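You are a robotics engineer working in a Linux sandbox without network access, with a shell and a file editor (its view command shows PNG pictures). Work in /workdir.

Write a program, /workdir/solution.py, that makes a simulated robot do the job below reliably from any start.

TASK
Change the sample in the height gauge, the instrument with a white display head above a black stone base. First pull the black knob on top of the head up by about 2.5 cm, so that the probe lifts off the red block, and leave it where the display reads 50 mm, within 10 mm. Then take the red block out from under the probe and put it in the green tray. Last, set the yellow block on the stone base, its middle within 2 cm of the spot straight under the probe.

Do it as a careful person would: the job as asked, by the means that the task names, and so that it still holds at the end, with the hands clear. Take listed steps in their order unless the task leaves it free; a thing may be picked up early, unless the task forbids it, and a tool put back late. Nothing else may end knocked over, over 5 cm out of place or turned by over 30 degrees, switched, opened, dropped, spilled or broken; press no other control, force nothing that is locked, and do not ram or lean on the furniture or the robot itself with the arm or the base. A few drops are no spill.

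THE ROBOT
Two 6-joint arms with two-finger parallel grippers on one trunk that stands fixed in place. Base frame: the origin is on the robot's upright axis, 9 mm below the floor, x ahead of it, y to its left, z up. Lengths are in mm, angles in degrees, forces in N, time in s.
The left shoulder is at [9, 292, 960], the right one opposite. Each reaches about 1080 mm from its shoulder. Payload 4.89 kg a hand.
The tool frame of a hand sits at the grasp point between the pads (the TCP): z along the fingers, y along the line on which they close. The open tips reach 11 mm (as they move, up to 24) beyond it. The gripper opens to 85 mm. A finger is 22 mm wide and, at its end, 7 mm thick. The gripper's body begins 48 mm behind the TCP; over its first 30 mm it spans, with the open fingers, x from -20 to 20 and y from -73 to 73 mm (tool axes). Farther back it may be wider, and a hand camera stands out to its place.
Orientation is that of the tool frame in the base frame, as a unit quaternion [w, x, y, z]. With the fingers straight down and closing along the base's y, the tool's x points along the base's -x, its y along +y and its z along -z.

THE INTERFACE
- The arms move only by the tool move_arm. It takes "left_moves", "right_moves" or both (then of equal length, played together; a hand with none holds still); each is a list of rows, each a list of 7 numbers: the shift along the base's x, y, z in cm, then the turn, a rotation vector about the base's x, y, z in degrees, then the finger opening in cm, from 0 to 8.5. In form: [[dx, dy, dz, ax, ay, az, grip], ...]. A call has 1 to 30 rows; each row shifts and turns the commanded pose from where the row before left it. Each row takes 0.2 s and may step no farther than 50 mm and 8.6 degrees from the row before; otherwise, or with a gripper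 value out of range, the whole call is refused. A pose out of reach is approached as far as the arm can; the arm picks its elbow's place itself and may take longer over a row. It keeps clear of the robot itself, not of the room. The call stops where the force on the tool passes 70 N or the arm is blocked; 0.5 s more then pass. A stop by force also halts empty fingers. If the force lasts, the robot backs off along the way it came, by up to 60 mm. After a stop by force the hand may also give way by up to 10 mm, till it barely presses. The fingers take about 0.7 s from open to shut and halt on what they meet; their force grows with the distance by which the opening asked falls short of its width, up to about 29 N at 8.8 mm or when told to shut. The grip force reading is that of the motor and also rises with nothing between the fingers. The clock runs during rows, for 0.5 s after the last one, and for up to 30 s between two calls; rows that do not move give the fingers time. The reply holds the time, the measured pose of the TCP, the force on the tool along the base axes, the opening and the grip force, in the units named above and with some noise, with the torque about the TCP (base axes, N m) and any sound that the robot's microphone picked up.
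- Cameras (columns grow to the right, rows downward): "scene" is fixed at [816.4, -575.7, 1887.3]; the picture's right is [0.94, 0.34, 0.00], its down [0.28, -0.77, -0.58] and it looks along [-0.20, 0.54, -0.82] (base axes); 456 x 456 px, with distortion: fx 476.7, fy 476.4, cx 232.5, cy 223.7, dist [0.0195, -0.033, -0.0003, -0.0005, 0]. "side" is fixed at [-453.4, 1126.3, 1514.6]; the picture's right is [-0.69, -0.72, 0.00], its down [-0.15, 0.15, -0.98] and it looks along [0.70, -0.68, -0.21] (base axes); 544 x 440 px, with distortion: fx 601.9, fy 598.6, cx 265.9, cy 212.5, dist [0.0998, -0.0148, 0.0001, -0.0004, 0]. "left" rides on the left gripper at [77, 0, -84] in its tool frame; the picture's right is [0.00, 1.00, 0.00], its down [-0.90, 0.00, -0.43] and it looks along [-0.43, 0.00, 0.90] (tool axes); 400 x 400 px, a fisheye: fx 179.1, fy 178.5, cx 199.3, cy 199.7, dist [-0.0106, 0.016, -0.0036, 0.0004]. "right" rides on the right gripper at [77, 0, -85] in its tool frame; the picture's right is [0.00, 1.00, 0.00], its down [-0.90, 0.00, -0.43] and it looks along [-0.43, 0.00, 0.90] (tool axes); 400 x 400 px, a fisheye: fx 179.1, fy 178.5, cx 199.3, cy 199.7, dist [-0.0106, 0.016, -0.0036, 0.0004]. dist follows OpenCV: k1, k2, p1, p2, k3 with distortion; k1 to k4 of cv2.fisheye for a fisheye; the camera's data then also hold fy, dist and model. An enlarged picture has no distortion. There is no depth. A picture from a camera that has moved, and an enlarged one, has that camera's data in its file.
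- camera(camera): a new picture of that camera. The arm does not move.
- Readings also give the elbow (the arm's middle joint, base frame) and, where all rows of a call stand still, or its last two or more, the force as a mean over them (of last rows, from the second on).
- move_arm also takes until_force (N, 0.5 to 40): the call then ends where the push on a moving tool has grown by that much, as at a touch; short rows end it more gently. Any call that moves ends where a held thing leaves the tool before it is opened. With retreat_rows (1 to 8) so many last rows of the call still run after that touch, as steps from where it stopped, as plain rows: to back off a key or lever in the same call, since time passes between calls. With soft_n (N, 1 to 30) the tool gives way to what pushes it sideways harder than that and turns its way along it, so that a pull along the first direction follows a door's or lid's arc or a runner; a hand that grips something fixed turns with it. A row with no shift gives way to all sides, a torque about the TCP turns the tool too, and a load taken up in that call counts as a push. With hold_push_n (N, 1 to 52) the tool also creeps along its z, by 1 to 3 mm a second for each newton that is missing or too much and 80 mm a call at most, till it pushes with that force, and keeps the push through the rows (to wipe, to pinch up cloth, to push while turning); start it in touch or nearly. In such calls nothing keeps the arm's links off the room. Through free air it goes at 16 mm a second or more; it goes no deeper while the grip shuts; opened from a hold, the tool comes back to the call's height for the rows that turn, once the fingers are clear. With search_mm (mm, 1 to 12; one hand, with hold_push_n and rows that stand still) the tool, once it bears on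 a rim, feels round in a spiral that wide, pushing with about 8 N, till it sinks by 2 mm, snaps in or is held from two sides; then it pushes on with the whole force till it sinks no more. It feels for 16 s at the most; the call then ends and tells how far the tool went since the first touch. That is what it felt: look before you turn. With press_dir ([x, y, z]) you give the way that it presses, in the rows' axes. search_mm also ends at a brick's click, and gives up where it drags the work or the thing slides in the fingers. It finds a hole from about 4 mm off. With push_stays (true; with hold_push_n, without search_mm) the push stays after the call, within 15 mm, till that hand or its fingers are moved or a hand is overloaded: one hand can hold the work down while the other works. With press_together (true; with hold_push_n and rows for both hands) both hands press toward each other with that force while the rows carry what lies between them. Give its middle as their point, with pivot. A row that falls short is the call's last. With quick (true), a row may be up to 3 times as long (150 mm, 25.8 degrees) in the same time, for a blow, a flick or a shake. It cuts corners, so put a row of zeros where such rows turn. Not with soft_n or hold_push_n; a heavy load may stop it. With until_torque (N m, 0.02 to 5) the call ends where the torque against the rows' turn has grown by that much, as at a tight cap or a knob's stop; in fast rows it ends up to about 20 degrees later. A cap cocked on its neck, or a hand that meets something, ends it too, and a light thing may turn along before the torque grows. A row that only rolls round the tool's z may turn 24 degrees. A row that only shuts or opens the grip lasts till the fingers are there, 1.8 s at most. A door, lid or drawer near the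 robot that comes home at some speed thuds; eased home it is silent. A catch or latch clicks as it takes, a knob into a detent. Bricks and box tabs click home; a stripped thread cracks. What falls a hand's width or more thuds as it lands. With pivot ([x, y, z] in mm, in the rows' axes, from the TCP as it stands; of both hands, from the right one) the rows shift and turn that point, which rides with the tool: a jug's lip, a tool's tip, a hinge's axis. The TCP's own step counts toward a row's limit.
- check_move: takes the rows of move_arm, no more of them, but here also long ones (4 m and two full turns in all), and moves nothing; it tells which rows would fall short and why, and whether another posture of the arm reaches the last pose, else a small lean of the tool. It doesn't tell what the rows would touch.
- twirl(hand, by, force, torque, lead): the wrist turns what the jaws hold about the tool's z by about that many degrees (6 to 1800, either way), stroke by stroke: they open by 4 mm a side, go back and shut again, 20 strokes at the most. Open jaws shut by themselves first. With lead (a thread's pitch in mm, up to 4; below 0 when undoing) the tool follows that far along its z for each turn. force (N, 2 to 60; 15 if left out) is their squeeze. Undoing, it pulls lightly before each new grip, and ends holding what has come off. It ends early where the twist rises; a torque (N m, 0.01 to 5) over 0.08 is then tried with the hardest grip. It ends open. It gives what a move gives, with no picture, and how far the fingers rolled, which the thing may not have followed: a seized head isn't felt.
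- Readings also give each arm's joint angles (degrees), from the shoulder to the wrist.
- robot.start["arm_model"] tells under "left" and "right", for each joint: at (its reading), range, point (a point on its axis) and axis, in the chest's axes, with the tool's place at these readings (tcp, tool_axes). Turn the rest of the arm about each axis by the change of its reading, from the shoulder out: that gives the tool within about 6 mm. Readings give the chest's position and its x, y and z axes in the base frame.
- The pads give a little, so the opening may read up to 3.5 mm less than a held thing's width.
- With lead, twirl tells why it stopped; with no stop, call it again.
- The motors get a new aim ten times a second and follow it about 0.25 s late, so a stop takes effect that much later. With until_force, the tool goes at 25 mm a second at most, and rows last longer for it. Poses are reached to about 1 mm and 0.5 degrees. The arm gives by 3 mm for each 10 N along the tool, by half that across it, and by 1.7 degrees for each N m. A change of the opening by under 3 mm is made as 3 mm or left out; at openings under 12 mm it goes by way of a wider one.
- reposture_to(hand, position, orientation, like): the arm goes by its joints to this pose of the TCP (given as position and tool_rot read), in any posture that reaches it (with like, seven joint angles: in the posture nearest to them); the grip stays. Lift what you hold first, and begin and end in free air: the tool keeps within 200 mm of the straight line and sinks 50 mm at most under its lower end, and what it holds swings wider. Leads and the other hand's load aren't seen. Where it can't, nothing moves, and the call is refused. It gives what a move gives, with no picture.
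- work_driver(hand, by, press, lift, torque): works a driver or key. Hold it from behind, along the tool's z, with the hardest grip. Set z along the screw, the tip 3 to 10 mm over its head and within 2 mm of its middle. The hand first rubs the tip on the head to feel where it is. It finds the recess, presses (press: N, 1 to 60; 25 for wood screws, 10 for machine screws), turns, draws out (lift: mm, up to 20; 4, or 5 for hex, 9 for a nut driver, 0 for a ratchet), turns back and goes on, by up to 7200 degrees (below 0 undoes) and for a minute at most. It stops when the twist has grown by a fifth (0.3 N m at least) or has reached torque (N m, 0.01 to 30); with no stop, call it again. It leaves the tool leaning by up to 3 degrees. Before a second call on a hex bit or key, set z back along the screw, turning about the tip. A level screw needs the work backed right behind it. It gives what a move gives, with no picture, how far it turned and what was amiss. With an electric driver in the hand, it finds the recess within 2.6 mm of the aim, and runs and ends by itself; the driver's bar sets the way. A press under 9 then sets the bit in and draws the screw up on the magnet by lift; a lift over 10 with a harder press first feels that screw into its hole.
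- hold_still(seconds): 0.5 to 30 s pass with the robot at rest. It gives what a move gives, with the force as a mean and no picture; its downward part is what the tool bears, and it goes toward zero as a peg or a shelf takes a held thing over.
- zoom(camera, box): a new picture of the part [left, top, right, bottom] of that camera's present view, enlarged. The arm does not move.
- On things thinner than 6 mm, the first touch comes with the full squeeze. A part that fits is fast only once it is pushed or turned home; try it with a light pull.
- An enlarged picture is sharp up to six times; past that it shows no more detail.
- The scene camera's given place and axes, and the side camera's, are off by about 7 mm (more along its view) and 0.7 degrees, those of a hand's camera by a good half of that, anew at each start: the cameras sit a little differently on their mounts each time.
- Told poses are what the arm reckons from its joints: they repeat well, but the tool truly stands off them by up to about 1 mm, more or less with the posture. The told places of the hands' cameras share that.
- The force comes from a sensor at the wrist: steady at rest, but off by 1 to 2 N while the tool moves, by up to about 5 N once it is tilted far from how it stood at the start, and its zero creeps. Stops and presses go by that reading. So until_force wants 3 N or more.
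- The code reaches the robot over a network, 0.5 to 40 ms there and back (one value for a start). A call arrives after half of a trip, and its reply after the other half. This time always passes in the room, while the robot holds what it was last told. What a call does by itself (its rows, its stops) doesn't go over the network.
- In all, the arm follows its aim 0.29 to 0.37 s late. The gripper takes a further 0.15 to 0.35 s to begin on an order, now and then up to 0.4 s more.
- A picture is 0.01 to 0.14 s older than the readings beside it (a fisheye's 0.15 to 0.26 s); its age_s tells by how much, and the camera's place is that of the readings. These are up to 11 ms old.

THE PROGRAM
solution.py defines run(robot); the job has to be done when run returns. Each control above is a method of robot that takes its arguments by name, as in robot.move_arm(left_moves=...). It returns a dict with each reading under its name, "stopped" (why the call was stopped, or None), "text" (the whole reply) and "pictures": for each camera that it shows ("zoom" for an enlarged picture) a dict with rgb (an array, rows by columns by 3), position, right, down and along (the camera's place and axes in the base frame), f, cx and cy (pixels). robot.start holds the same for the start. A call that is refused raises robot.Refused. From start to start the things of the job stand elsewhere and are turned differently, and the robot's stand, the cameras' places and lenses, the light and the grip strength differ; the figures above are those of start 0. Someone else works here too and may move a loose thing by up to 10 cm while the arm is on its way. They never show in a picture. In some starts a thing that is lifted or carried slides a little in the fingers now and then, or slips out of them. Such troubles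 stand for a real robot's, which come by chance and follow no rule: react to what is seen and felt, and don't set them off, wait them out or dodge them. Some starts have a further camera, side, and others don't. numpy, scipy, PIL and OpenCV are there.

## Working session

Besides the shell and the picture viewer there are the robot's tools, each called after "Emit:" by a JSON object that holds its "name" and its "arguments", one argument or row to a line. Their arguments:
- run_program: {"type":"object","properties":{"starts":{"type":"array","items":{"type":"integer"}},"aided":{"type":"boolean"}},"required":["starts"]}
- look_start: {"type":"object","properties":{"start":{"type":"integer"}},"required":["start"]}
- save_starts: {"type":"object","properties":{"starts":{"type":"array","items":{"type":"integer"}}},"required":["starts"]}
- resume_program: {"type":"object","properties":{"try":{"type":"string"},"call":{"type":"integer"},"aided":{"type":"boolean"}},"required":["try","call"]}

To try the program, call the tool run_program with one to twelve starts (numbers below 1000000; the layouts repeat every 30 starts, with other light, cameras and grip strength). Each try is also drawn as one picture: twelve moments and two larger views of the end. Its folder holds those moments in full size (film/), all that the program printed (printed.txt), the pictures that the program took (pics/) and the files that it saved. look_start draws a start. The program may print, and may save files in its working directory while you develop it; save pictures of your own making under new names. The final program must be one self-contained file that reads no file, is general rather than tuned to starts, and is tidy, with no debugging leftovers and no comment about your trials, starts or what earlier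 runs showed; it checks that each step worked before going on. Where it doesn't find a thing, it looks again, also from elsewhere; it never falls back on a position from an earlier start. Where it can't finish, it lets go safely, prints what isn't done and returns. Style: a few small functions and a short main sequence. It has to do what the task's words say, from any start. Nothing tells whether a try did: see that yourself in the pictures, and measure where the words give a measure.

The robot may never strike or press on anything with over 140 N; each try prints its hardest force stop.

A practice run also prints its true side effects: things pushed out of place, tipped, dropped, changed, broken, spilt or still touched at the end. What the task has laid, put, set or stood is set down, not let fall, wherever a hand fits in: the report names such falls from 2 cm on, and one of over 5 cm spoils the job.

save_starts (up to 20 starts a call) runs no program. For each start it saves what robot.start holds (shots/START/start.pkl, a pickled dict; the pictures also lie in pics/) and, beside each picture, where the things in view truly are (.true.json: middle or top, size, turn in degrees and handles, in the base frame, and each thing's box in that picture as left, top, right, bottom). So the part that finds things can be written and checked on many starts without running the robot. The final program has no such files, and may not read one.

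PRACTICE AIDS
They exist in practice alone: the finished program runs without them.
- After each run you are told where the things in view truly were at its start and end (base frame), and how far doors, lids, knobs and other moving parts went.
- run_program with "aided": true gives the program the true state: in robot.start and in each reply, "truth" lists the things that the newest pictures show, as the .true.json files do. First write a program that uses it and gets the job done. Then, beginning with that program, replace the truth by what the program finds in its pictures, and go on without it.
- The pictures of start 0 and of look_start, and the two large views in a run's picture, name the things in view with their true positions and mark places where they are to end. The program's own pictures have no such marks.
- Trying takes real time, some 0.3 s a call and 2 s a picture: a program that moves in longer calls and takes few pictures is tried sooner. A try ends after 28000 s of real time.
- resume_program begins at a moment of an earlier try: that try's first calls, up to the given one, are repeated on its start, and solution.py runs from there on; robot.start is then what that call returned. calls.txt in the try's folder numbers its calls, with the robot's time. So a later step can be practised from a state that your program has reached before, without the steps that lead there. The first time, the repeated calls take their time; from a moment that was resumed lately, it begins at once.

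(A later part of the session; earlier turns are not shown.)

View /workdir/pics/m0.png

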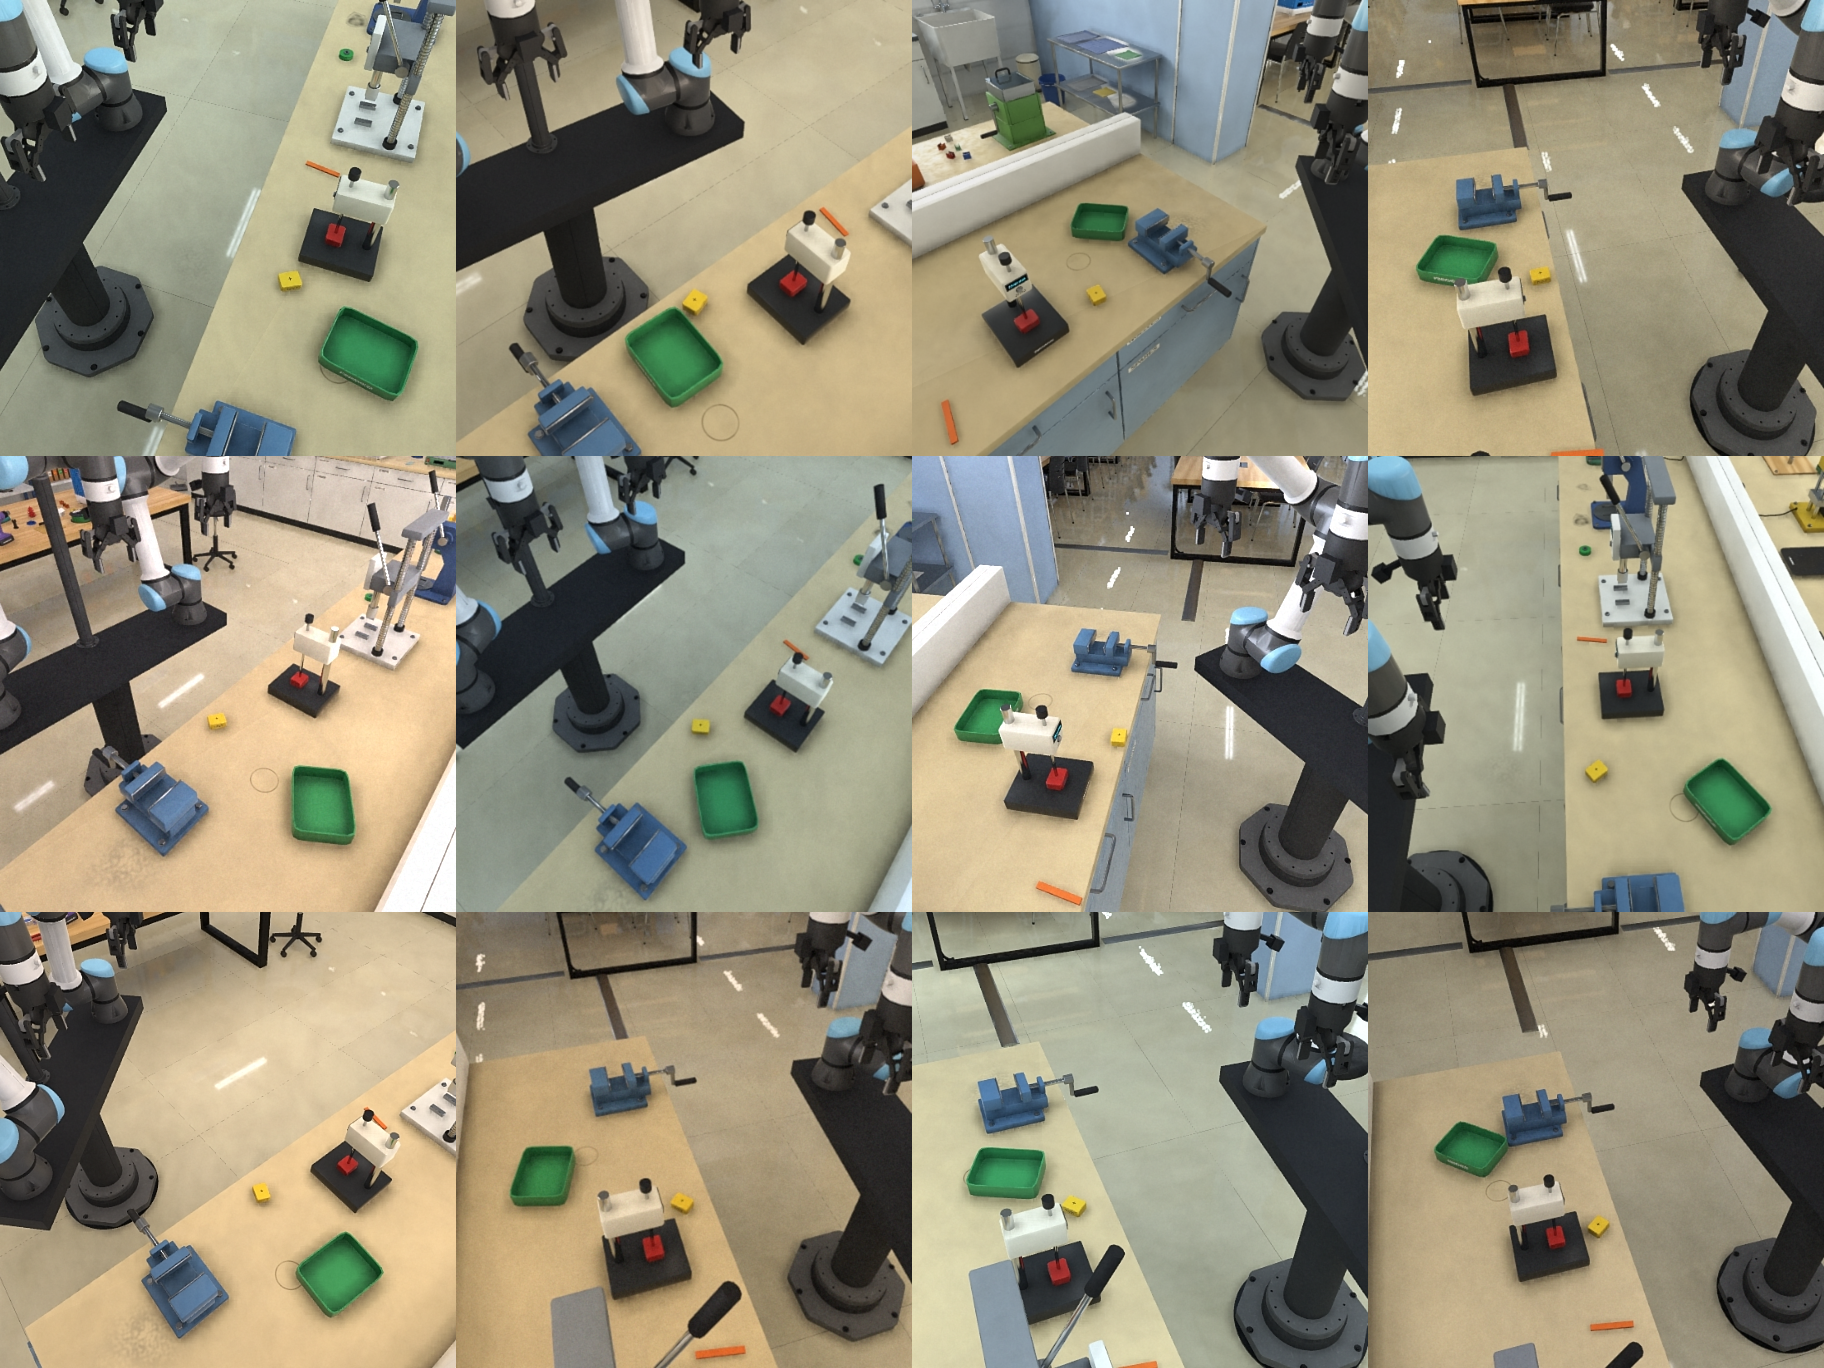

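View /workdir/pics/m1.png

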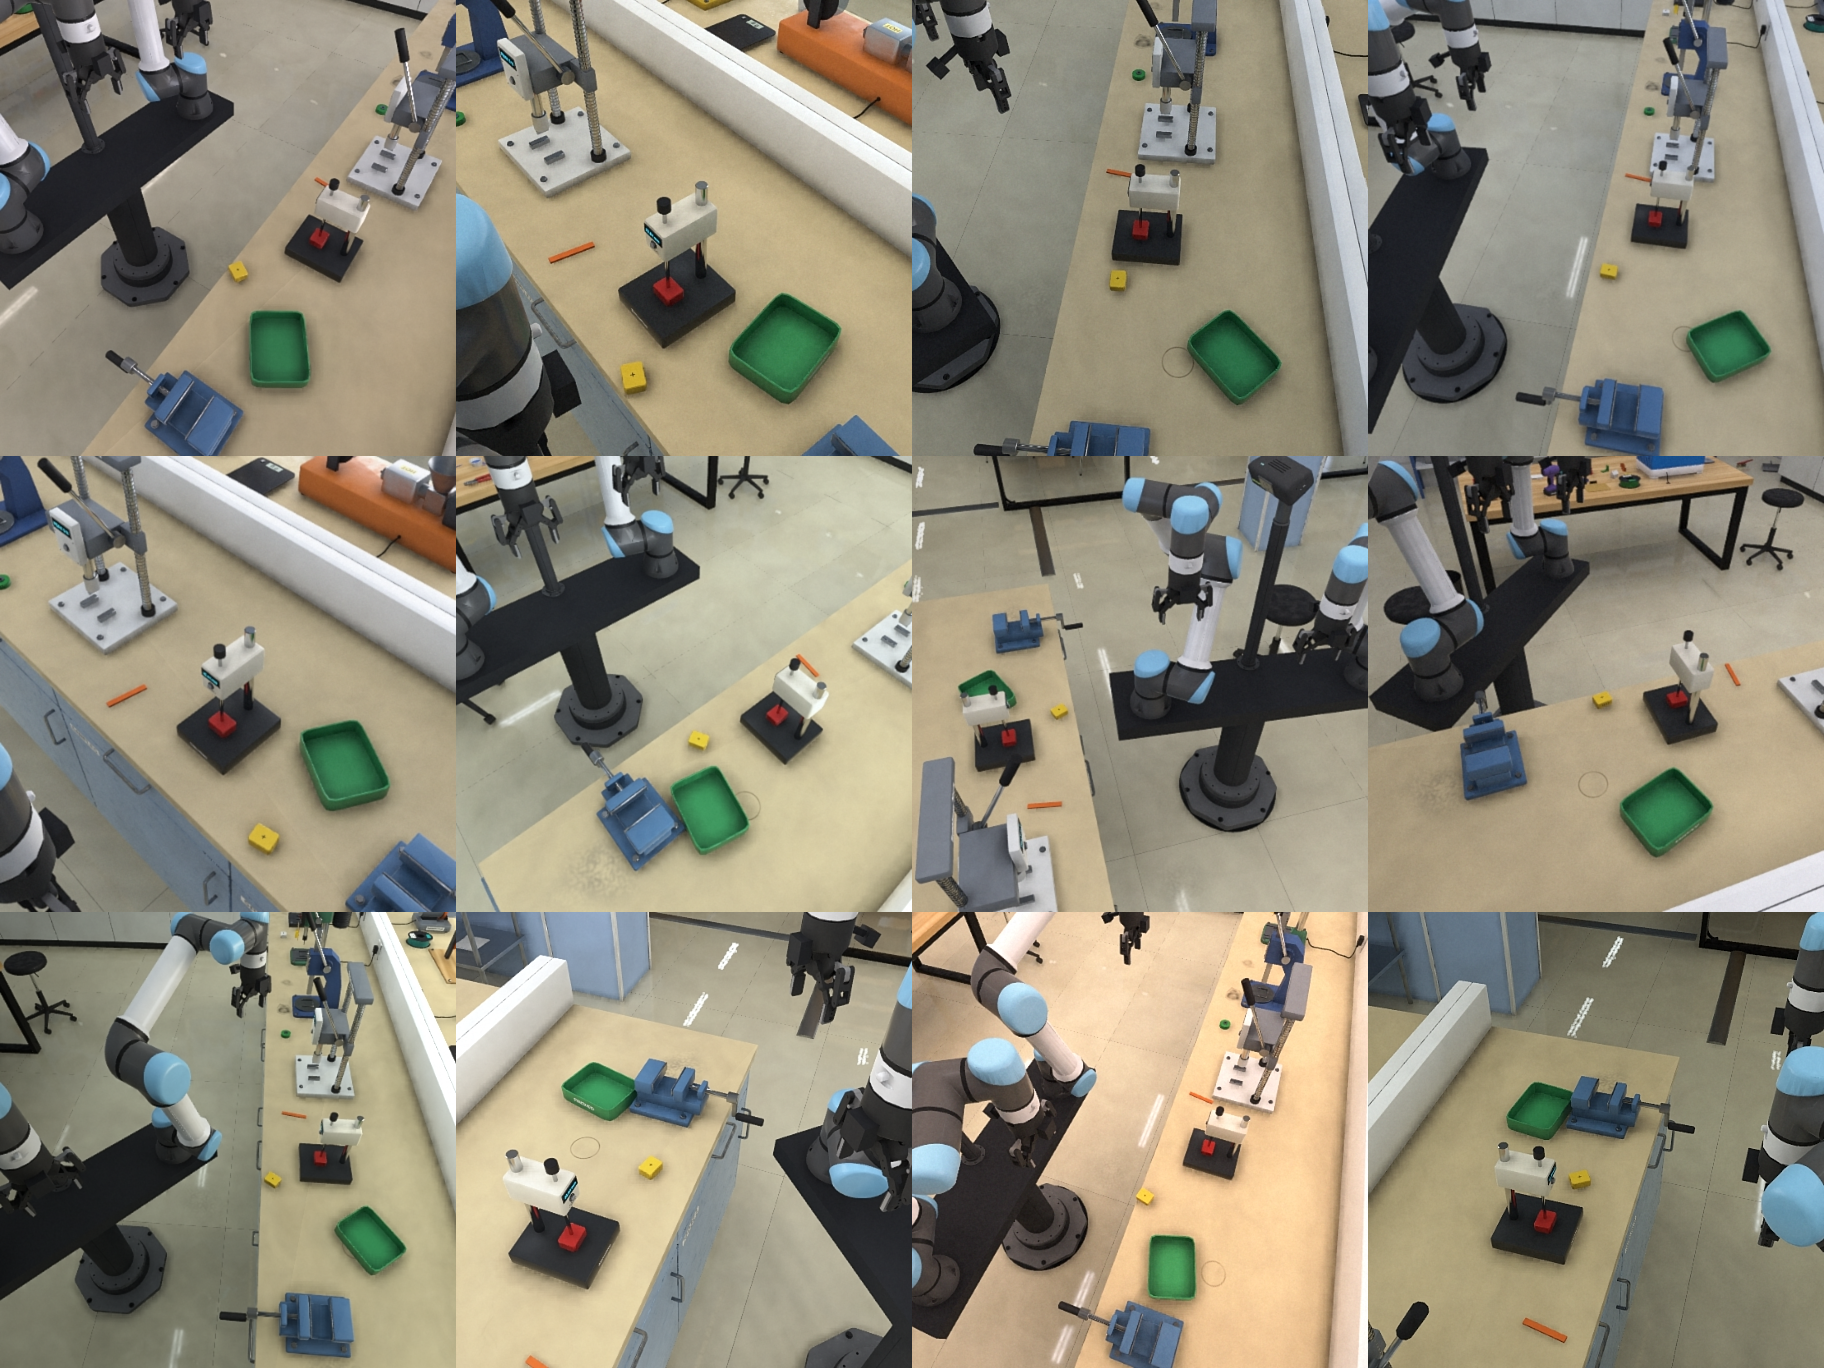

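View /workdir/pics/m2.png

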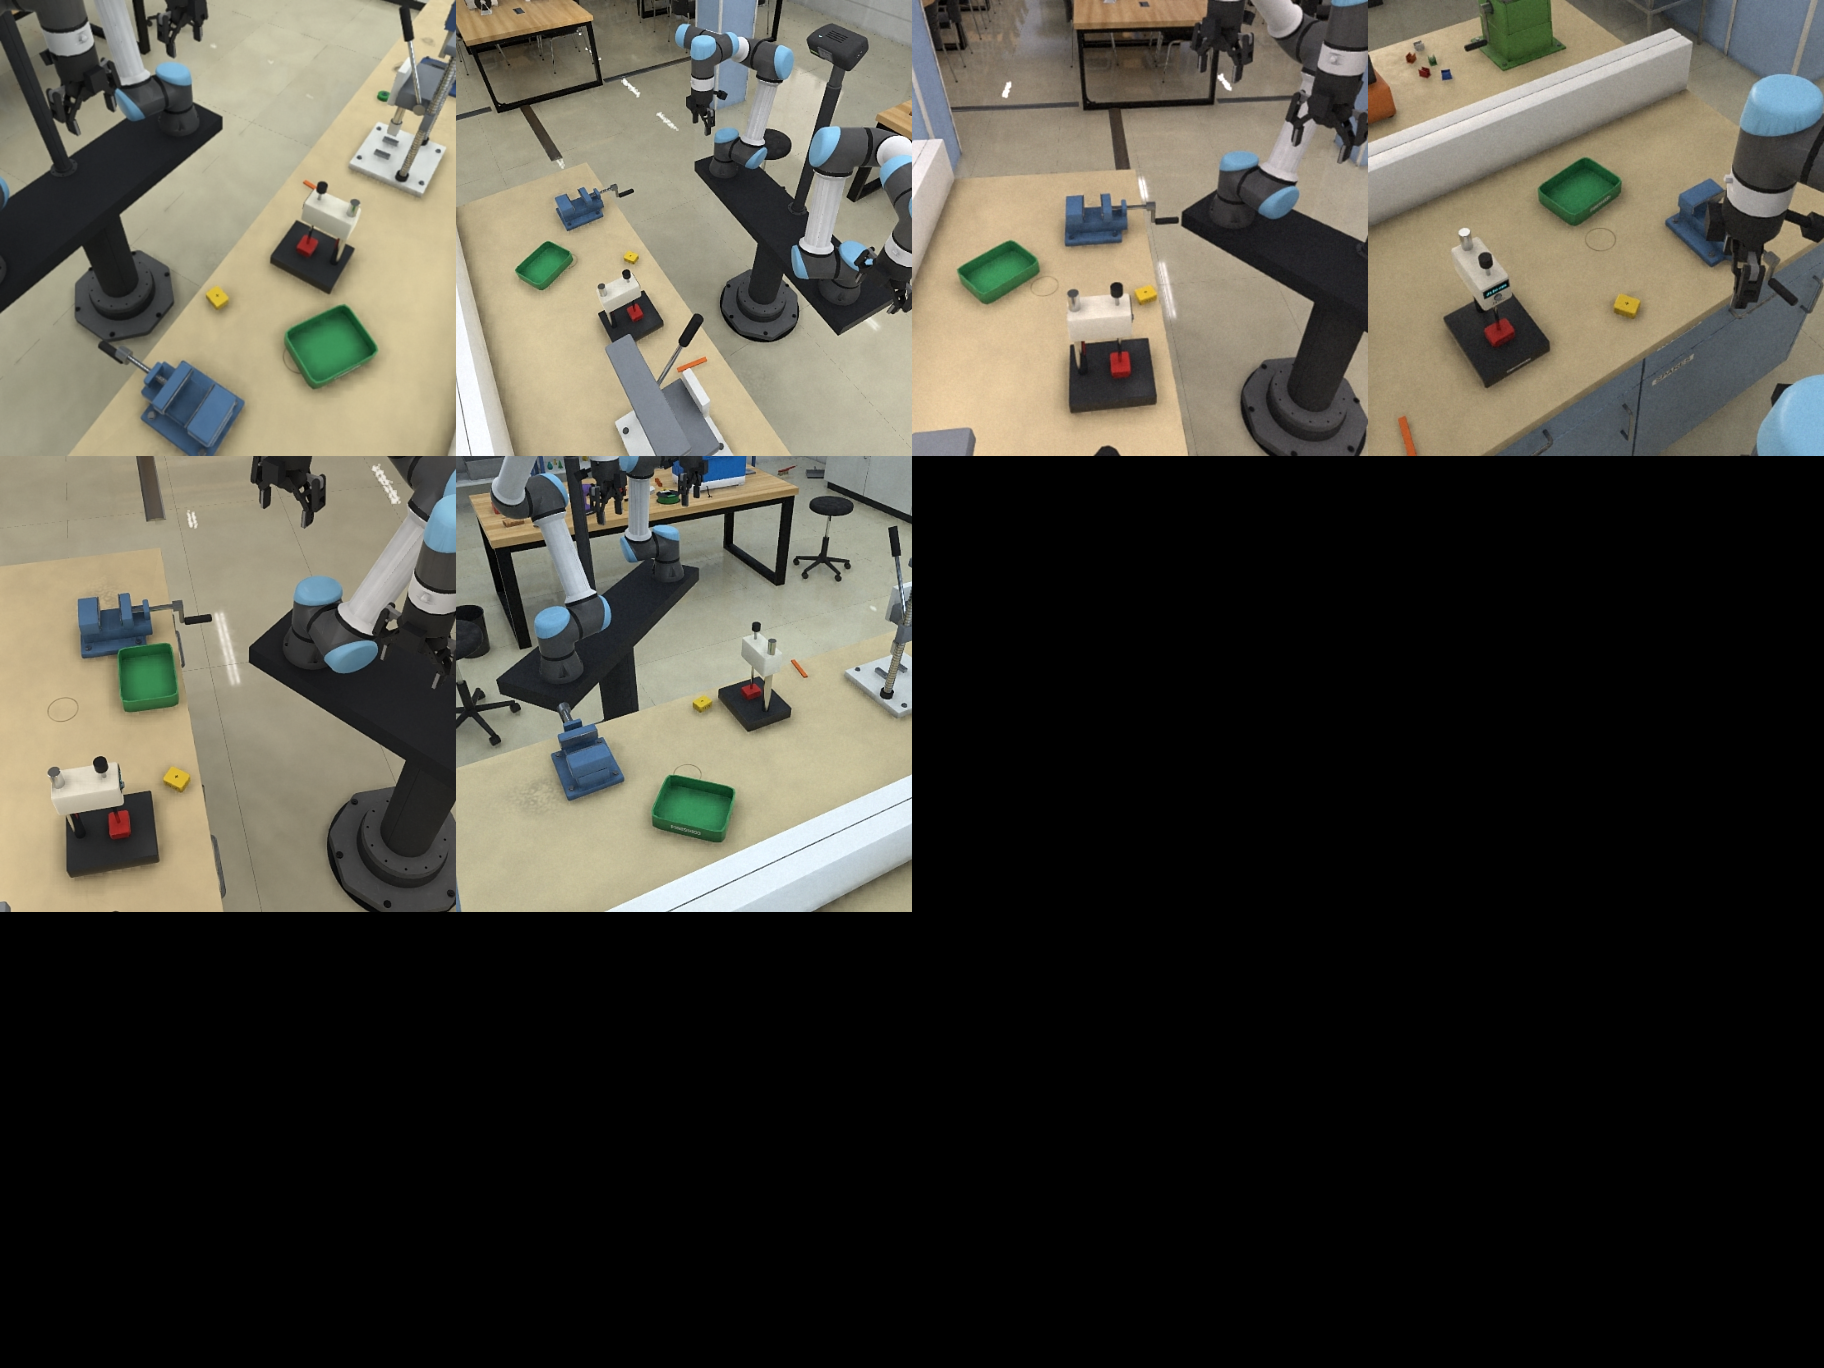

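```bash
cd /workdir; cat > lib0.py <<'E'
import numpy as np, cv2, pickle
from scipy.spatial.transform import Rotation as Rot
def project(pic, pts):
    d = np.atleast_2d(pts) - pic["position"]
    c = np.stack([d @ pic["right"], d @ pic["down"], d @ pic["along"]], 1)
    K = np.array([[pic["f"], 0, pic["cx"]], [0, pic.get("fy", pic["f"]), pic["cy"]], [0, 0, 1]])
    z=np.zeros(3)
    if pic.get("model") == "fisheye":
        return cv2.fisheye.projectPoints(c[None], z, z, K, np.array(pic["dist"]))[0].reshape(-1, 2)
    return cv2.projectPoints(c, z, z, K, np.array(pic.get("dist", np.zeros(5)),float))[0].reshape(-1, 2)
def zoom_at(robot, cam, pic, p, r):
    c = project(pic, p)[0]
    h = r * pic["f"] / np.linalg.norm(p - pic["position"])
    H,W=pic['rgb'].shape[:2]
    box = [max(0,c[0]-h), max(0,c[1]-h), min(W,c[0]+h), min(H,c[1]+h)]
    r=robot.zoom(camera=cam, box=[int(round(b)) for b in box])
    print(cam,box,r['text'],{k:(v if k!='rgb' else v.shape) for k,v in r['pictures']['zoom'].items()})
    return r["pictures"]["zoom"]
def att(yaw, tilt):
    return Rot.from_euler("ZY", [yaw, 180 - tilt], degrees=True)
def hd(yaw): return np.array([np.cos(np.radians(yaw)), np.sin(np.radians(yaw)), 0])
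UP=np.array([0,0,1.])
class Arm:
    def __init__(s, robot, side):
        s.robot, s.side = robot, side
        s.read(robot.start); s.grip=85
    def read(s, r):
        s.r=r
        s.p=np.array(r[s.side+'_position']); s.R=Rot.from_quat(np.roll(r[s.side+'_tool_rot'],-1))
    def call(s, rows, **k):
        r=s.robot.move_arm(**{s.side+'_moves':rows}, **k); s.read(r)
        print('move',r['clock'],s.p,r[s.side+'_ft_force'],r[s.side+'_opening'],r[s.side+'_grasp_force'],r['stopped'],list(r['pictures']))
        return r
    def go(s, p, R=None, step=40, **k):
        R = s.R if R is None else R
        d=p-s.p; w=(R*s.R.inv()).as_rotvec(degrees=True)
        n=int(max(1,np.ceil(np.linalg.norm(d)/step),np.ceil(np.linalg.norm(w)/7)))
        row=[*map(float,d/n/10),*map(float,w/n),s.grip/10]
        while n>0:
            r=s.call([row]*min(n,30),**k); n-=30
            if r['stopped']: break
        return r
    def jaws(s,g,n=1,**k):
        s.grip=g
        return s.call([[0]*6+[g/10]]*n,**k)
E
cat lib0.py > solution.py; cat >> solution.py <<'E'
def run(robot):
    s=robot.start
    T={t['name']:t for t in s['truth']} if isinstance(s['truth'],list) else s['truth']
    print(T)
    A=np.array(T['height gauge anvil']['top']); yaw=T['height gauge anvil']['yaw']+90
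    f=hd(yaw)
    P=s['pictures']
    zoom_at(robot,'scene',P['scene'],A+100*UP+20*f,170)
    zoom_at(robot,'side',P['side'],A+110*UP+20*f,180)
    a=Arm(robot,'left')
    r=a.go(A-f*220+UP*300,att(yaw,30))
    print(r['text'], r.keys())
    p=robot.camera(camera='left')['pictures']['left']
    zoom_at(robot,'left',p,A+100*UP,200)
    r=a.go(A-f*170+UP*200,att(yaw,50))
    p=robot.camera(camera='left')['pictures']['left']
    zoom_at(robot,'left',p,A+100*UP,200)
    zoom_at(robot,'left',p,A+180*UP-f*28,50)
    r=a.go(A-f*120+UP*60,att(yaw,40))
    p=robot.camera(camera='left')['pictures']['left']
    zoom_at(robot,'scene',P['scene'],a.p+60*UP-50*f,170)
    zoom_at(robot,'side',P['side'],a.p+60*UP-50*f,170)
    r=robot.check_move(left_moves=[[60,0,0,0,0,0,8.5]]); print(r)
    r=robot.check_move(left_moves=[[1,0,0,0,0,0,8.5]]); print(r)
E
```

```text
(no output)
```

Emit:
{"name": "run_program", "arguments": {
  "starts": [0],
  "aided": true
}}

```text
start 0: the program ran to its end; ended at 5 s after 15 calls; force stops 0; side effects: none; picture: runs/003_start0/film.png
truly, at the start (base frame, mm): height gauge probe middle [829.0, 122.0, 1072.0], slid to 46.4 (shut 0.0, open 70.0); test block middle [829.0, 122.0, 905.0], turned -89.0 degrees; finished parts tray middle [962.0, -131.0, 879.0], turned -9.0 degrees; marked drilling block middle [757.0, -19.0, 870.0], turned 30.0 degrees; height gauge anvil top [829.0, 122.0, 894.0], turned -89.0 degrees
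truly, at the end (base frame, mm): height gauge probe middle [829.0, 122.0, 1072.0], slid to 46.4 (shut 0.0, open 70.0); test block middle [829.0, 122.0, 905.0], turned -89.0 degrees; finished parts tray middle [962.0, -131.0, 879.0], turned -9.0 degrees; marked drilling block middle [757.0, -19.0, 870.0], turned 30.0 degrees; height gauge anvil top [829.0, 122.0, 894.0], turned -89.0 degrees; height gauge zero button middle [801.0, 122.0, 1055.0], slid to -0.0 (shut 0.0, open 3.0); height gauge middle [849.0, 122.0, 996.0], turned -89.0 degrees; test bar middle [746.0, 361.0, 862.0], turned -9.0 degrees; test bars drawer middle [792.0, 232.0, 721.0], slid to 0.0 (shut 0.0, open 340.0)
truly, parts that move: height gauge probe slides from 0 (shut) to 70 (open) mm: 46.4 at the start, 46.4 to 46.4 on the way, 46.4 at the end; height gauge zero button slides from 0 (shut) to 3 (open) mm: -0 at the start, -0 to -0 on the way, -0 at the end; test bars drawer slides from 0 (shut) to 340 (open) mm: 0 at the start, 0 to 0 on the way, 0 at the end
 [179.0, 140.0, 40.0], 'yaw': -9.0, 'tilt': 0, 'foot_top_z': [859.0, 899.0]}, {'name': 'marked drilling block', 'centre': [757.0, -19.0, 870.0], 'size': [50.0, 40.0, 22.0], 'yaw': 30.0, 'tilt': 0, 'foot_top_z': [859.0, 881.0]}, {'name': 'height gauge anvil', 'top': [829.0, 122.0, 894.0], 'size': [100.0, 100.0], 'yaw': -89.0}, {'name': 'height gauge zero button', 'centre': [801.0, 122.0, 1055.0], 'handles': [[798.0, 122.0, 1055.0]], 'moves': 'slides', 'axis': [1.0, 0.01, 0.0], 'now': -0.0, 'shut_open': [0.0, 3.0]}, {'name': 'height gauge', 'centre': [849.0, 122.0, 996.0], 'size': [150.0, 180.0, 275.0], 'yaw': -89.0, 'tilt': 0, 'foot_top_z': [859.0, 1134.0]}, {'name': 'test bar', 'centre': [746.0, 361.0, 862.0], 'size': [100.0, 14.0, 6.0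], 'yaw': -9.0, 'tilt': 0, 'foot_top_z': [859.0, 865.0]}, {'name': 'test bars drawer', 'centre': [792.0, 232.0, 721.0], 'handles': [[593.0, 230.0, 749.0]], 'moves': 'slides', 'axis': [-1.0, -0.01, 0.0], 'now': 0.0, 'shut_open': [0.0, 340.0]}], 'pictures': {}}
{'stopped': None, 'text': 'every row is in reach', 'every row is in reach': '', 'truth': [{'name': 'height gauge probe', 'centre': [829.0, 122.0, 1072.0], 'handles': [[829.0, 122.0, 1132.0]], 'moves': 'slides', 'axis': [0.0, 0.0, -1.0], 'now': 46.4, 'shut_open': [0.0, 70.0]}, {'name': 'test block', 'centre': [829.0, 122.0, 905.0], 'size': [50.0, 40.0, 22.0], 'yaw': -89.0, 'tilt': 0, 'foot_top_z': [894.0, 916.0]}, {'name': 'finished parts tray', 'centre': [962.0, -131.0, 879.0], 'size': [179.0, 140.0, 40.0], 'yaw': -9.0, 'tilt': 0, 'foot_top_z': [859.0, 899.0]}, {'name': 'marked drilling block', 'centre': [757.0, -19.0, 870.0], 'size': [50.0, 40.0, 22.0], 'yaw': 30.0, 'tilt': 0, 'foot_top_z': [859.0, 881.0]}, {'name': 'height gauge anvil', 'top': [829.0, 122.0, 894.0], 'size': [100.0, 100.0], 'yaw': -89.0}, {'name': 'height gauge zero button', 'centre': [801.0, 122.0, 1055.0], 'handles': [[798.0, 122.0, 1055.0]], 'moves': 'slides', 'axis': [1.0, 0.01, 0.0], 'now': -0.0, 'shut_open': [0.0, 3.0]}, {'name': 'height gauge', 'centre': [849.0, 122.0, 996.0], 'size': [150.0, 180.0, 275.0], 'yaw': -89.0, 'tilt': 0, 'foot_top_z': [859.0, 1134.0]}, {'name': 'test bar', 'centre': [746.0, 361.0, 862.0], 'size': [100.0, 14.0, 6.0], 'yaw': -9.0, 'tilt': 0, 'foot_top_z': [859.0, 865.0]}, {'name': 'test bars drawer', 'centre': [792.0, 232.0, 721.0], 'handles': [[593.0, 230.0, 749.0]], 'moves': 'slides', 'axis': [-1.0, -0.01, 0.0], 'now': 0.0, 'shut_open': [0.0, 340.0]}], 'pictures': {}}
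```

```bash
cd /workdir; ls runs/003_start0 runs/003_start0/pics; cut -c1-520 runs/003_start0/printed.txt; cat runs/003_start0/calls.txt | cut -c1-150
cat > mont.py <<'E'
import sys
from PIL import Image, ImageDraw
out,cols,size=sys.argv[1],int(sys.argv[2]),int(sys.argv[3]); fs=sys.argv[4:]
m=Image.new('RGB',(cols*size,size*((len(fs)+cols-1)//cols)))
for j,f in enumerate(fs):
    im=Image.open(f).convert('RGB'); k=size/max(im.size); im=im.resize((int(im.width*k),int(im.height*k)),Image.LANCZOS)
    ImageDraw.Draw(im).text((3,3),f.replace('runs/','').replace('/pics',''),fill=(255,0,255))
    m.paste(im,(size*(j%cols),size*(j//cols)))
m.save(out)
E
python3 mont.py pics/a.png 3 600 runs/003_start0/pics/*zoom*.png
```

```text
runs/003_start0:
calls.txt
film
film.png
pics
printed.txt
solution.py

runs/003_start0/pics:
000_left.json
000_left.png
000_right.json
000_right.png
000_scene.json
000_scene.png
000_side.json
000_side.png
001_zoom.json
001_zoom.png
002_zoom.json
002_zoom.png
004_left.json
004_left.png
005_zoom.json
005_zoom.png
007_left.json
007_left.png
008_zoom.json
008_zoom.png
009_zoom.json
009_zoom.png
012_left.json
012_left.png
013_zoom.json
013_zoom.png
014_zoom.json
014_zoom.png
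{'height gauge probe': {'name': 'height gauge probe', 'centre': [829.0, 122.0, 1072.0], 'handles': [[829.0, 122.0, 1132.0]], 'moves': 'slides', 'axis': [0.0, 0.0, -1.0], 'now': 46.4, 'shut_open': [0.0, 70.0]}, 'test block': {'name': 'test block', 'centre': [829.0, 122.0, 905.0], 'size': [50.0, 40.0, 22.0], 'yaw': -89.0, 'tilt': 0, 'foot_top_z': [894.0, 916.0]}, 'finished parts tray': {'name': 'finished parts tray', 'centre': [962.0, -131.0, 879.0], 'size': [179.0, 140.0, 40.0], 'yaw': -9.0, 'tilt': 0, 'foot_top_z':
scene [np.float64(277.340963539888), np.float64(147.10764542897337), np.float64(420.2466697694267), np.float64(290.0133516585121)] 3.19 times; it has an f, cx and cy of its own {'position': array([ 816.4, -575.7, 1887.3]), 'right': array([0.9401, 0.3409, 0.    ]), 'down': array([ 0.2785, -0.768 , -0.5767]), 'along': array([-0.1966,  0.5422, -0.8169]), 'f': 1519.7, 'cx': -141.3, 'cy': 244.4, 'age_s': 0.055, 'rgb': (456, 456, 3)}
side [np.float64(138.12465745366305), np.float64(203.88415566266977), np.float64(263.96624392218564), np.float64(329.72574213119236)] 3.50 times; it has an f, cx and cy of its own {'position': array([-453.4, 1126.3, 1514.6]), 'right': array([-0.695, -0.719,  0.   ]), 'down': array([-0.1517,  0.1466, -0.9775]), 'along': array([ 0.7028, -0.6793, -0.211 ]), 'f': 2104.5, 'cx': 497.7, 'cy': 29.9, 'age_s': 0.062, 'rgb': (442, 544, 3)}
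move 2.3 [ 608.1  117.6 1194.5] [0.3, 1.2, -1.3] 85.1 0.0 None []
clock: 2.3
left_position: [608.1, 117.6, 1194.5]
left_tool_rot: [0.258, -0.008, 0.966, 0.002]
left_ft_force: [0.3, 1.2, -1.3]
left_moment: [-0.14, -0.07, -0.12]
left_opening: 85.1
left_grasp_force: 0.0
left_joint angles: [20.7, 3.8, 0.0, 90.1, 122.0, 100.6, 19.0]
left_elbow: [84.0, 403.1, 1384.0]
right_position: [352.2, -162.2, 1303.4]
right_tool_rot: [0.0, 0.0, 1.0, 0.0]
right_ft_force: [-0.2, 0.1, 0.3]
right_moment: [-0.01, -0.02, 0.0]
right_opening: 85.1
right_grasp_force: 0.0
right_joint angles: [21.3, -11.9, 0.0, 76.3, 64.4, 90.0, 21.2]
right_elbow: [-24.0, -445.0, 1376.1]
left joints allow a turn about the tool's z of: [190.0, -150.0]
chest position: [-0.3, 0.1, 960.0]
chest axes: [[1.0, 0.0, 0.0002], [0.0, 1.0, 0.0], [-0.0002, 0.0, 1.0]] dict_keys(['stopped', 'text', 'clock', 'left_position', 'left_tool_rot', 'left_ft_force', 'left_moment', 'left_opening', 'left_grasp_force', 'left_joint angles', 'left_elbow', 'right_position', 'right_tool_rot', 'right_ft_force', 'right_moment', 'right_opening', 'right_grasp_force', 'right_joint angles', 'right_elbow', "left joints allow a turn about the tool's z of", 'chest position', 'chest axes', 'truth', 'pictures'])
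left [np.float64(110.77815901792121), np.float64(108.34675437132532), np.float64(287.72211109771405), np.float64(285.2907064511181)] 1.86 times; it has an f, cx and cy of its own {'position': array([ 499.5,  116.2, 1229.2]), 'right': array([-1.780e-02,  9.999e-01,  2.000e-04]), 'down': array([0.5675, 0.0099, 0.8233]), 'along': array([ 0.8232,  0.0148, -0.5676]), 'f': 332.9, 'cx': 199.2, 'cy': 208.5, 'age_s': 0.188, 'rgb': (400, 400, 3)}
move 3.6 [ 659.2  119.8 1094.3] [0.9, 0.1, -1.8] 85.1 0.0 None []
left [np.float64(78.58235266841788), np.float64(66.69319682453042), np.float64(318.070057753627), np.float64(306.18090190973953)] 1.08 times; it has an f, cx and cy of its own {'position': array([ 545.3,  118.7, 1089.1]), 'right': array([-0.0179,  0.9998, -0.0016]), 'down': array([0.2465, 0.006 , 0.9691]), 'along': array([ 0.969 ,  0.017 , -0.2466]), 'f': 193.6, 'cx': 201.8, 'cy': 231.1, 'age_s': 0.198, 'rgb': (400, 400, 3)}
left [np.float64(163.10417209877176), np.float64(198.67247965241432), np.float64(233.04726023080292), np.float64(268.6155677844455)] 5.32 times; it has an f, cx and cy of its own {'position': array([ 545.3,  118.7, 1089.1]), 'right': array([-0.0179,  0.9998, -0.0016]), 'down': array([0.2465, 0.006 , 0.9691]), 'along': array([ 0.969 ,  0.017 , -0.2466]), 'f': 953.5, 'cx': 207.5, 'cy': 3.6, 'age_s': 0.208, 'rgb': (400, 400, 3)}
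move 5.3 [709.8 119.4 953.5] [0.0, 0.9, -1.6] 85.1 0.1 None []
scene [np.float64(198.63104859266824), np.float64(120.82039515230537), np.float64(342.452058279517), np.float64(264.6414048391541)] 3.17 times; it has an f, cx and cy of its own {'position': array([ 816.4, -575.7, 1887.3]), 'right': array([0.9401, 0.3409, 0.    ]), 'down': array([ 0.2785, -0.768 , -0.5767]), 'along': array([-0.1966,  0.5422, -0.8169]), 'f': 1509.4, 'cx': 107.6, 'cy': 325.0, 'age_s': 0.107, 'rgb': (456, 456, 3)}
side [np.float64(182.4451967423009), np.float64(213.88089392189332), np.float64(311.7212528424452), np.float64(343.1569500220377)] 3.42 times; it has an f, cx and cy of its own {'position': array([-453.4, 1126.3, 1514.6]), 'right': array([-0.695, -0.719,  0.   ]), 'down': array([-0.1517,  0.1466, -0.9775]), 'along': array([ 0.7028, -0.6793, -0.211 ]), 'f': 2058.7, 'cx': 336.3, 'cy': -5.2, 'age_s': 0.114, 'rgb': (442, 544, 3)}
{'stopped': None, 'text': 'left hand would fall short: row 1 (row 1: joint 3 at its end (1 is at the shoulder); short by 251.0 mm and 0.0 degrees; no clear posture reaches the last pose from here)', 'left hand would fall short': 'row 1 (row 1: joint 3 at its end (1 is at the shoulder); short by 251.0 mm and 0.0 degrees; no clear posture reaches the last pose from here)', 'truth': [{'name': 'height gauge probe', 'centre': [829.0, 122.0, 1072.0], 'handles': [[829.0, 122.0, 1132.0]], 'moves': 'slides', 'axis': [0.0, 0
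{'stopped': None, 'text': 'every row is in reach', 'every row is in reach': '', 'truth': [{'name': 'height gauge probe', 'centre': [829.0, 122.0, 1072.0], 'handles': [[829.0, 122.0, 1132.0]], 'moves': 'slides', 'axis': [0.0, 0.0, -1.0], 'now': 46.4, 'shut_open': [0.0, 70.0]}, {'name': 'test block', 'centre': [829.0, 122.0, 905.0], 'size': [50.0, 40.0, 22.0], 'yaw': -89.0, 'tilt': 0, 'foot_top_z': [894.0, 916.0]}, {'name': 'finished parts tray', 'centre': [962.0, -131.0, 879.0], 'size': [179.0, 140.0, 40.0], 'yaw': 
1 0.0 s zoom
2 0.1 s zoom
3 2.3 s move_arm
4 2.3 s camera
5 2.3 s zoom
6 3.6 s move_arm
7 3.6 s camera
8 3.6 s zoom
9 3.6 s zoom
10 5.3 s move_arm
11 5.3 s camera
12 5.3 s zoom
13 5.3 s zoom
14 5.3 s check_move
15 5.3 s check_move
```

View /workdir/pics/a.png

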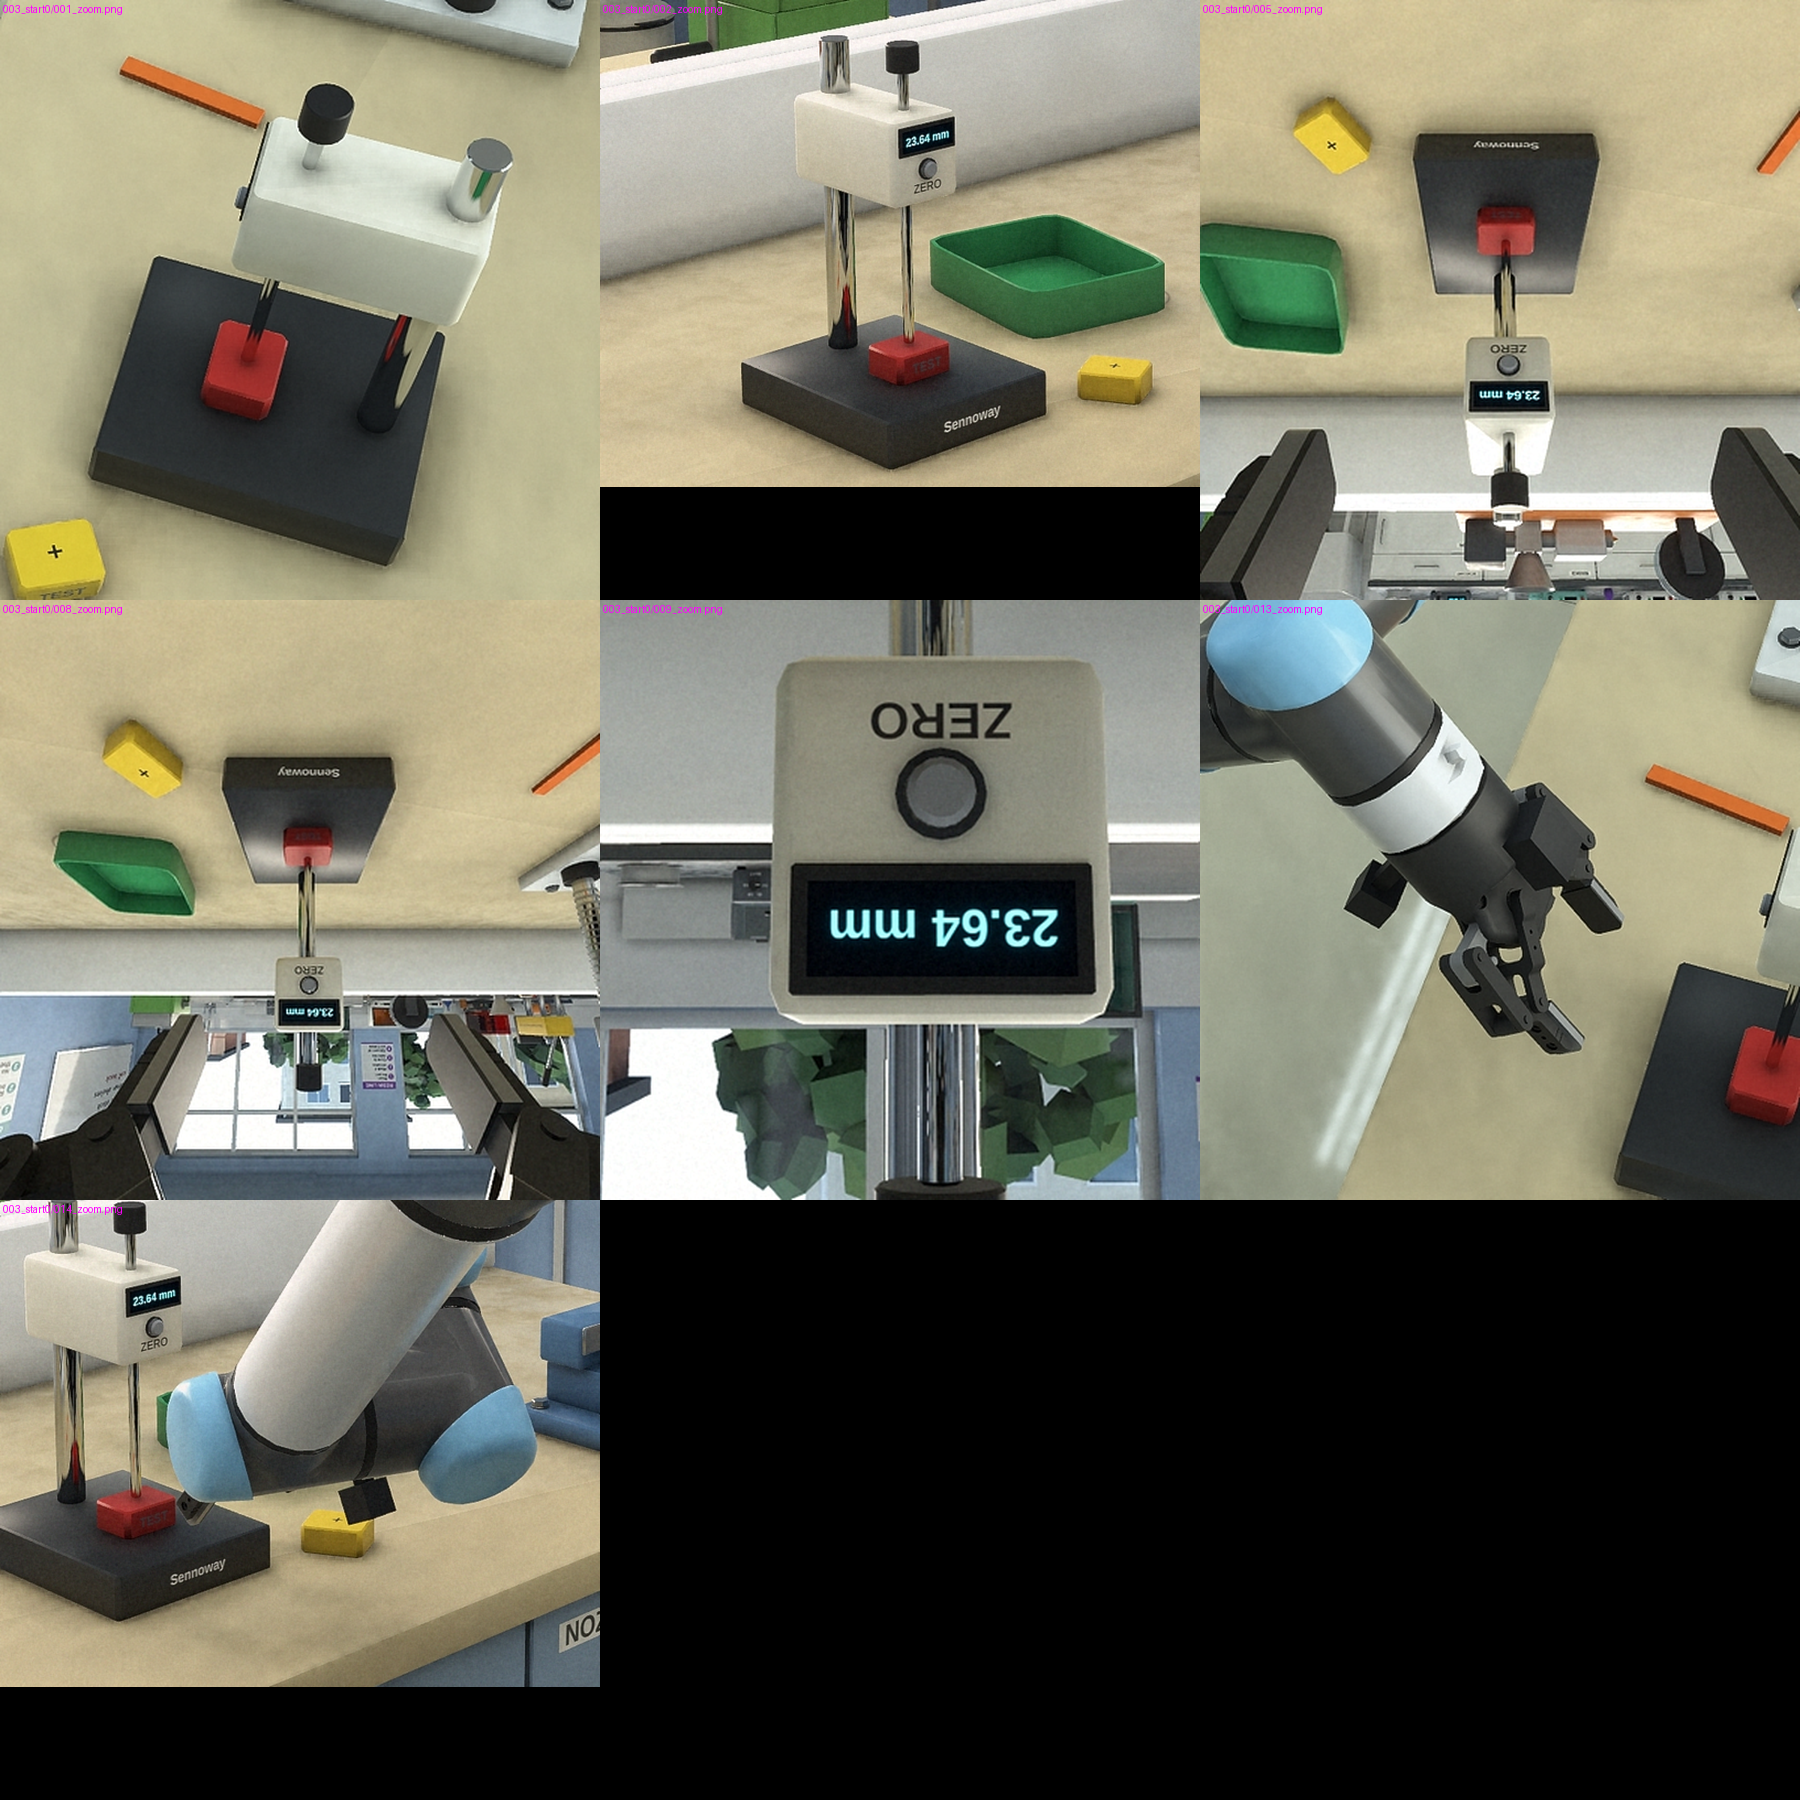

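```bash
cd /workdir; cat > dev.py <<'E'
import json, numpy as np, cv2, itertools
from PIL import Image
from lib0 import project, hd, UP
def load(f):
    p=json.load(open(f.replace('.png','.json')))
    for k in('position','right','down','along','dist'):
        if k in p: p[k]=np.array(p[k],float)
    p['rgb']=np.array(Image.open(f).convert('RGB')); return p
def ray(p,u,v):
    d=p['along']+(u-p['cx'])/p['f']*p['right']+(v-p['cy'])/p.get('fy',p['f'])*p['down']; return d/np.linalg.norm(d)
def drawbox(im,p,o,yaw,lo,hi,k=1,col=(255,0,255)):
    f,l=hd(yaw),hd(yaw+90)
    c=list(itertools.product(*zip(lo,hi)))
    uv=(project(p,np.array([o+a*f+b*l+z*UP for a,b,z in c]))+.5)*k-.5
    for i in range(8):
        for b in(1,2,4):
            if not i&b: cv2.line(im,tuple(np.round(uv[i]).astype(int)),tuple(np.round(uv[i|b]).astype(int)),col,1,cv2.LINE_AA)
E
cat > t.py <<'E'
from dev import *
A=np.array([829,122,894.]);yaw=.7
out=[]
for n in ['001','002','005','008']:
    p=load(f'runs/003_start0/pics/{n}_zoom.png')
    k=2
    im=cv2.resize(p['rgb'],None,fx=k,fy=k,interpolation=cv2.INTER_CUBIC)
    for lo,hi in [((-70,-75,-35),(110,75,0)),((-20,-25,0),(20,25,22)),((-25,-28,140),(105,28,205)),((-13,-13,228),(13,13,248))]:
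        drawbox(im,p,A,yaw,lo,hi,k)
    c=np.zeros((900,900,3),np.uint8); im=im[:900,:900]; c[:im.shape[0],:im.shape[1]]=im
    out.append(c)
Image.fromarray(np.vstack([np.hstack(out[:2]),np.hstack(out[2:])])).resize((1400,1400)).save('pics/a.png')
E
python3 t.py
```

```text
(no output)
```

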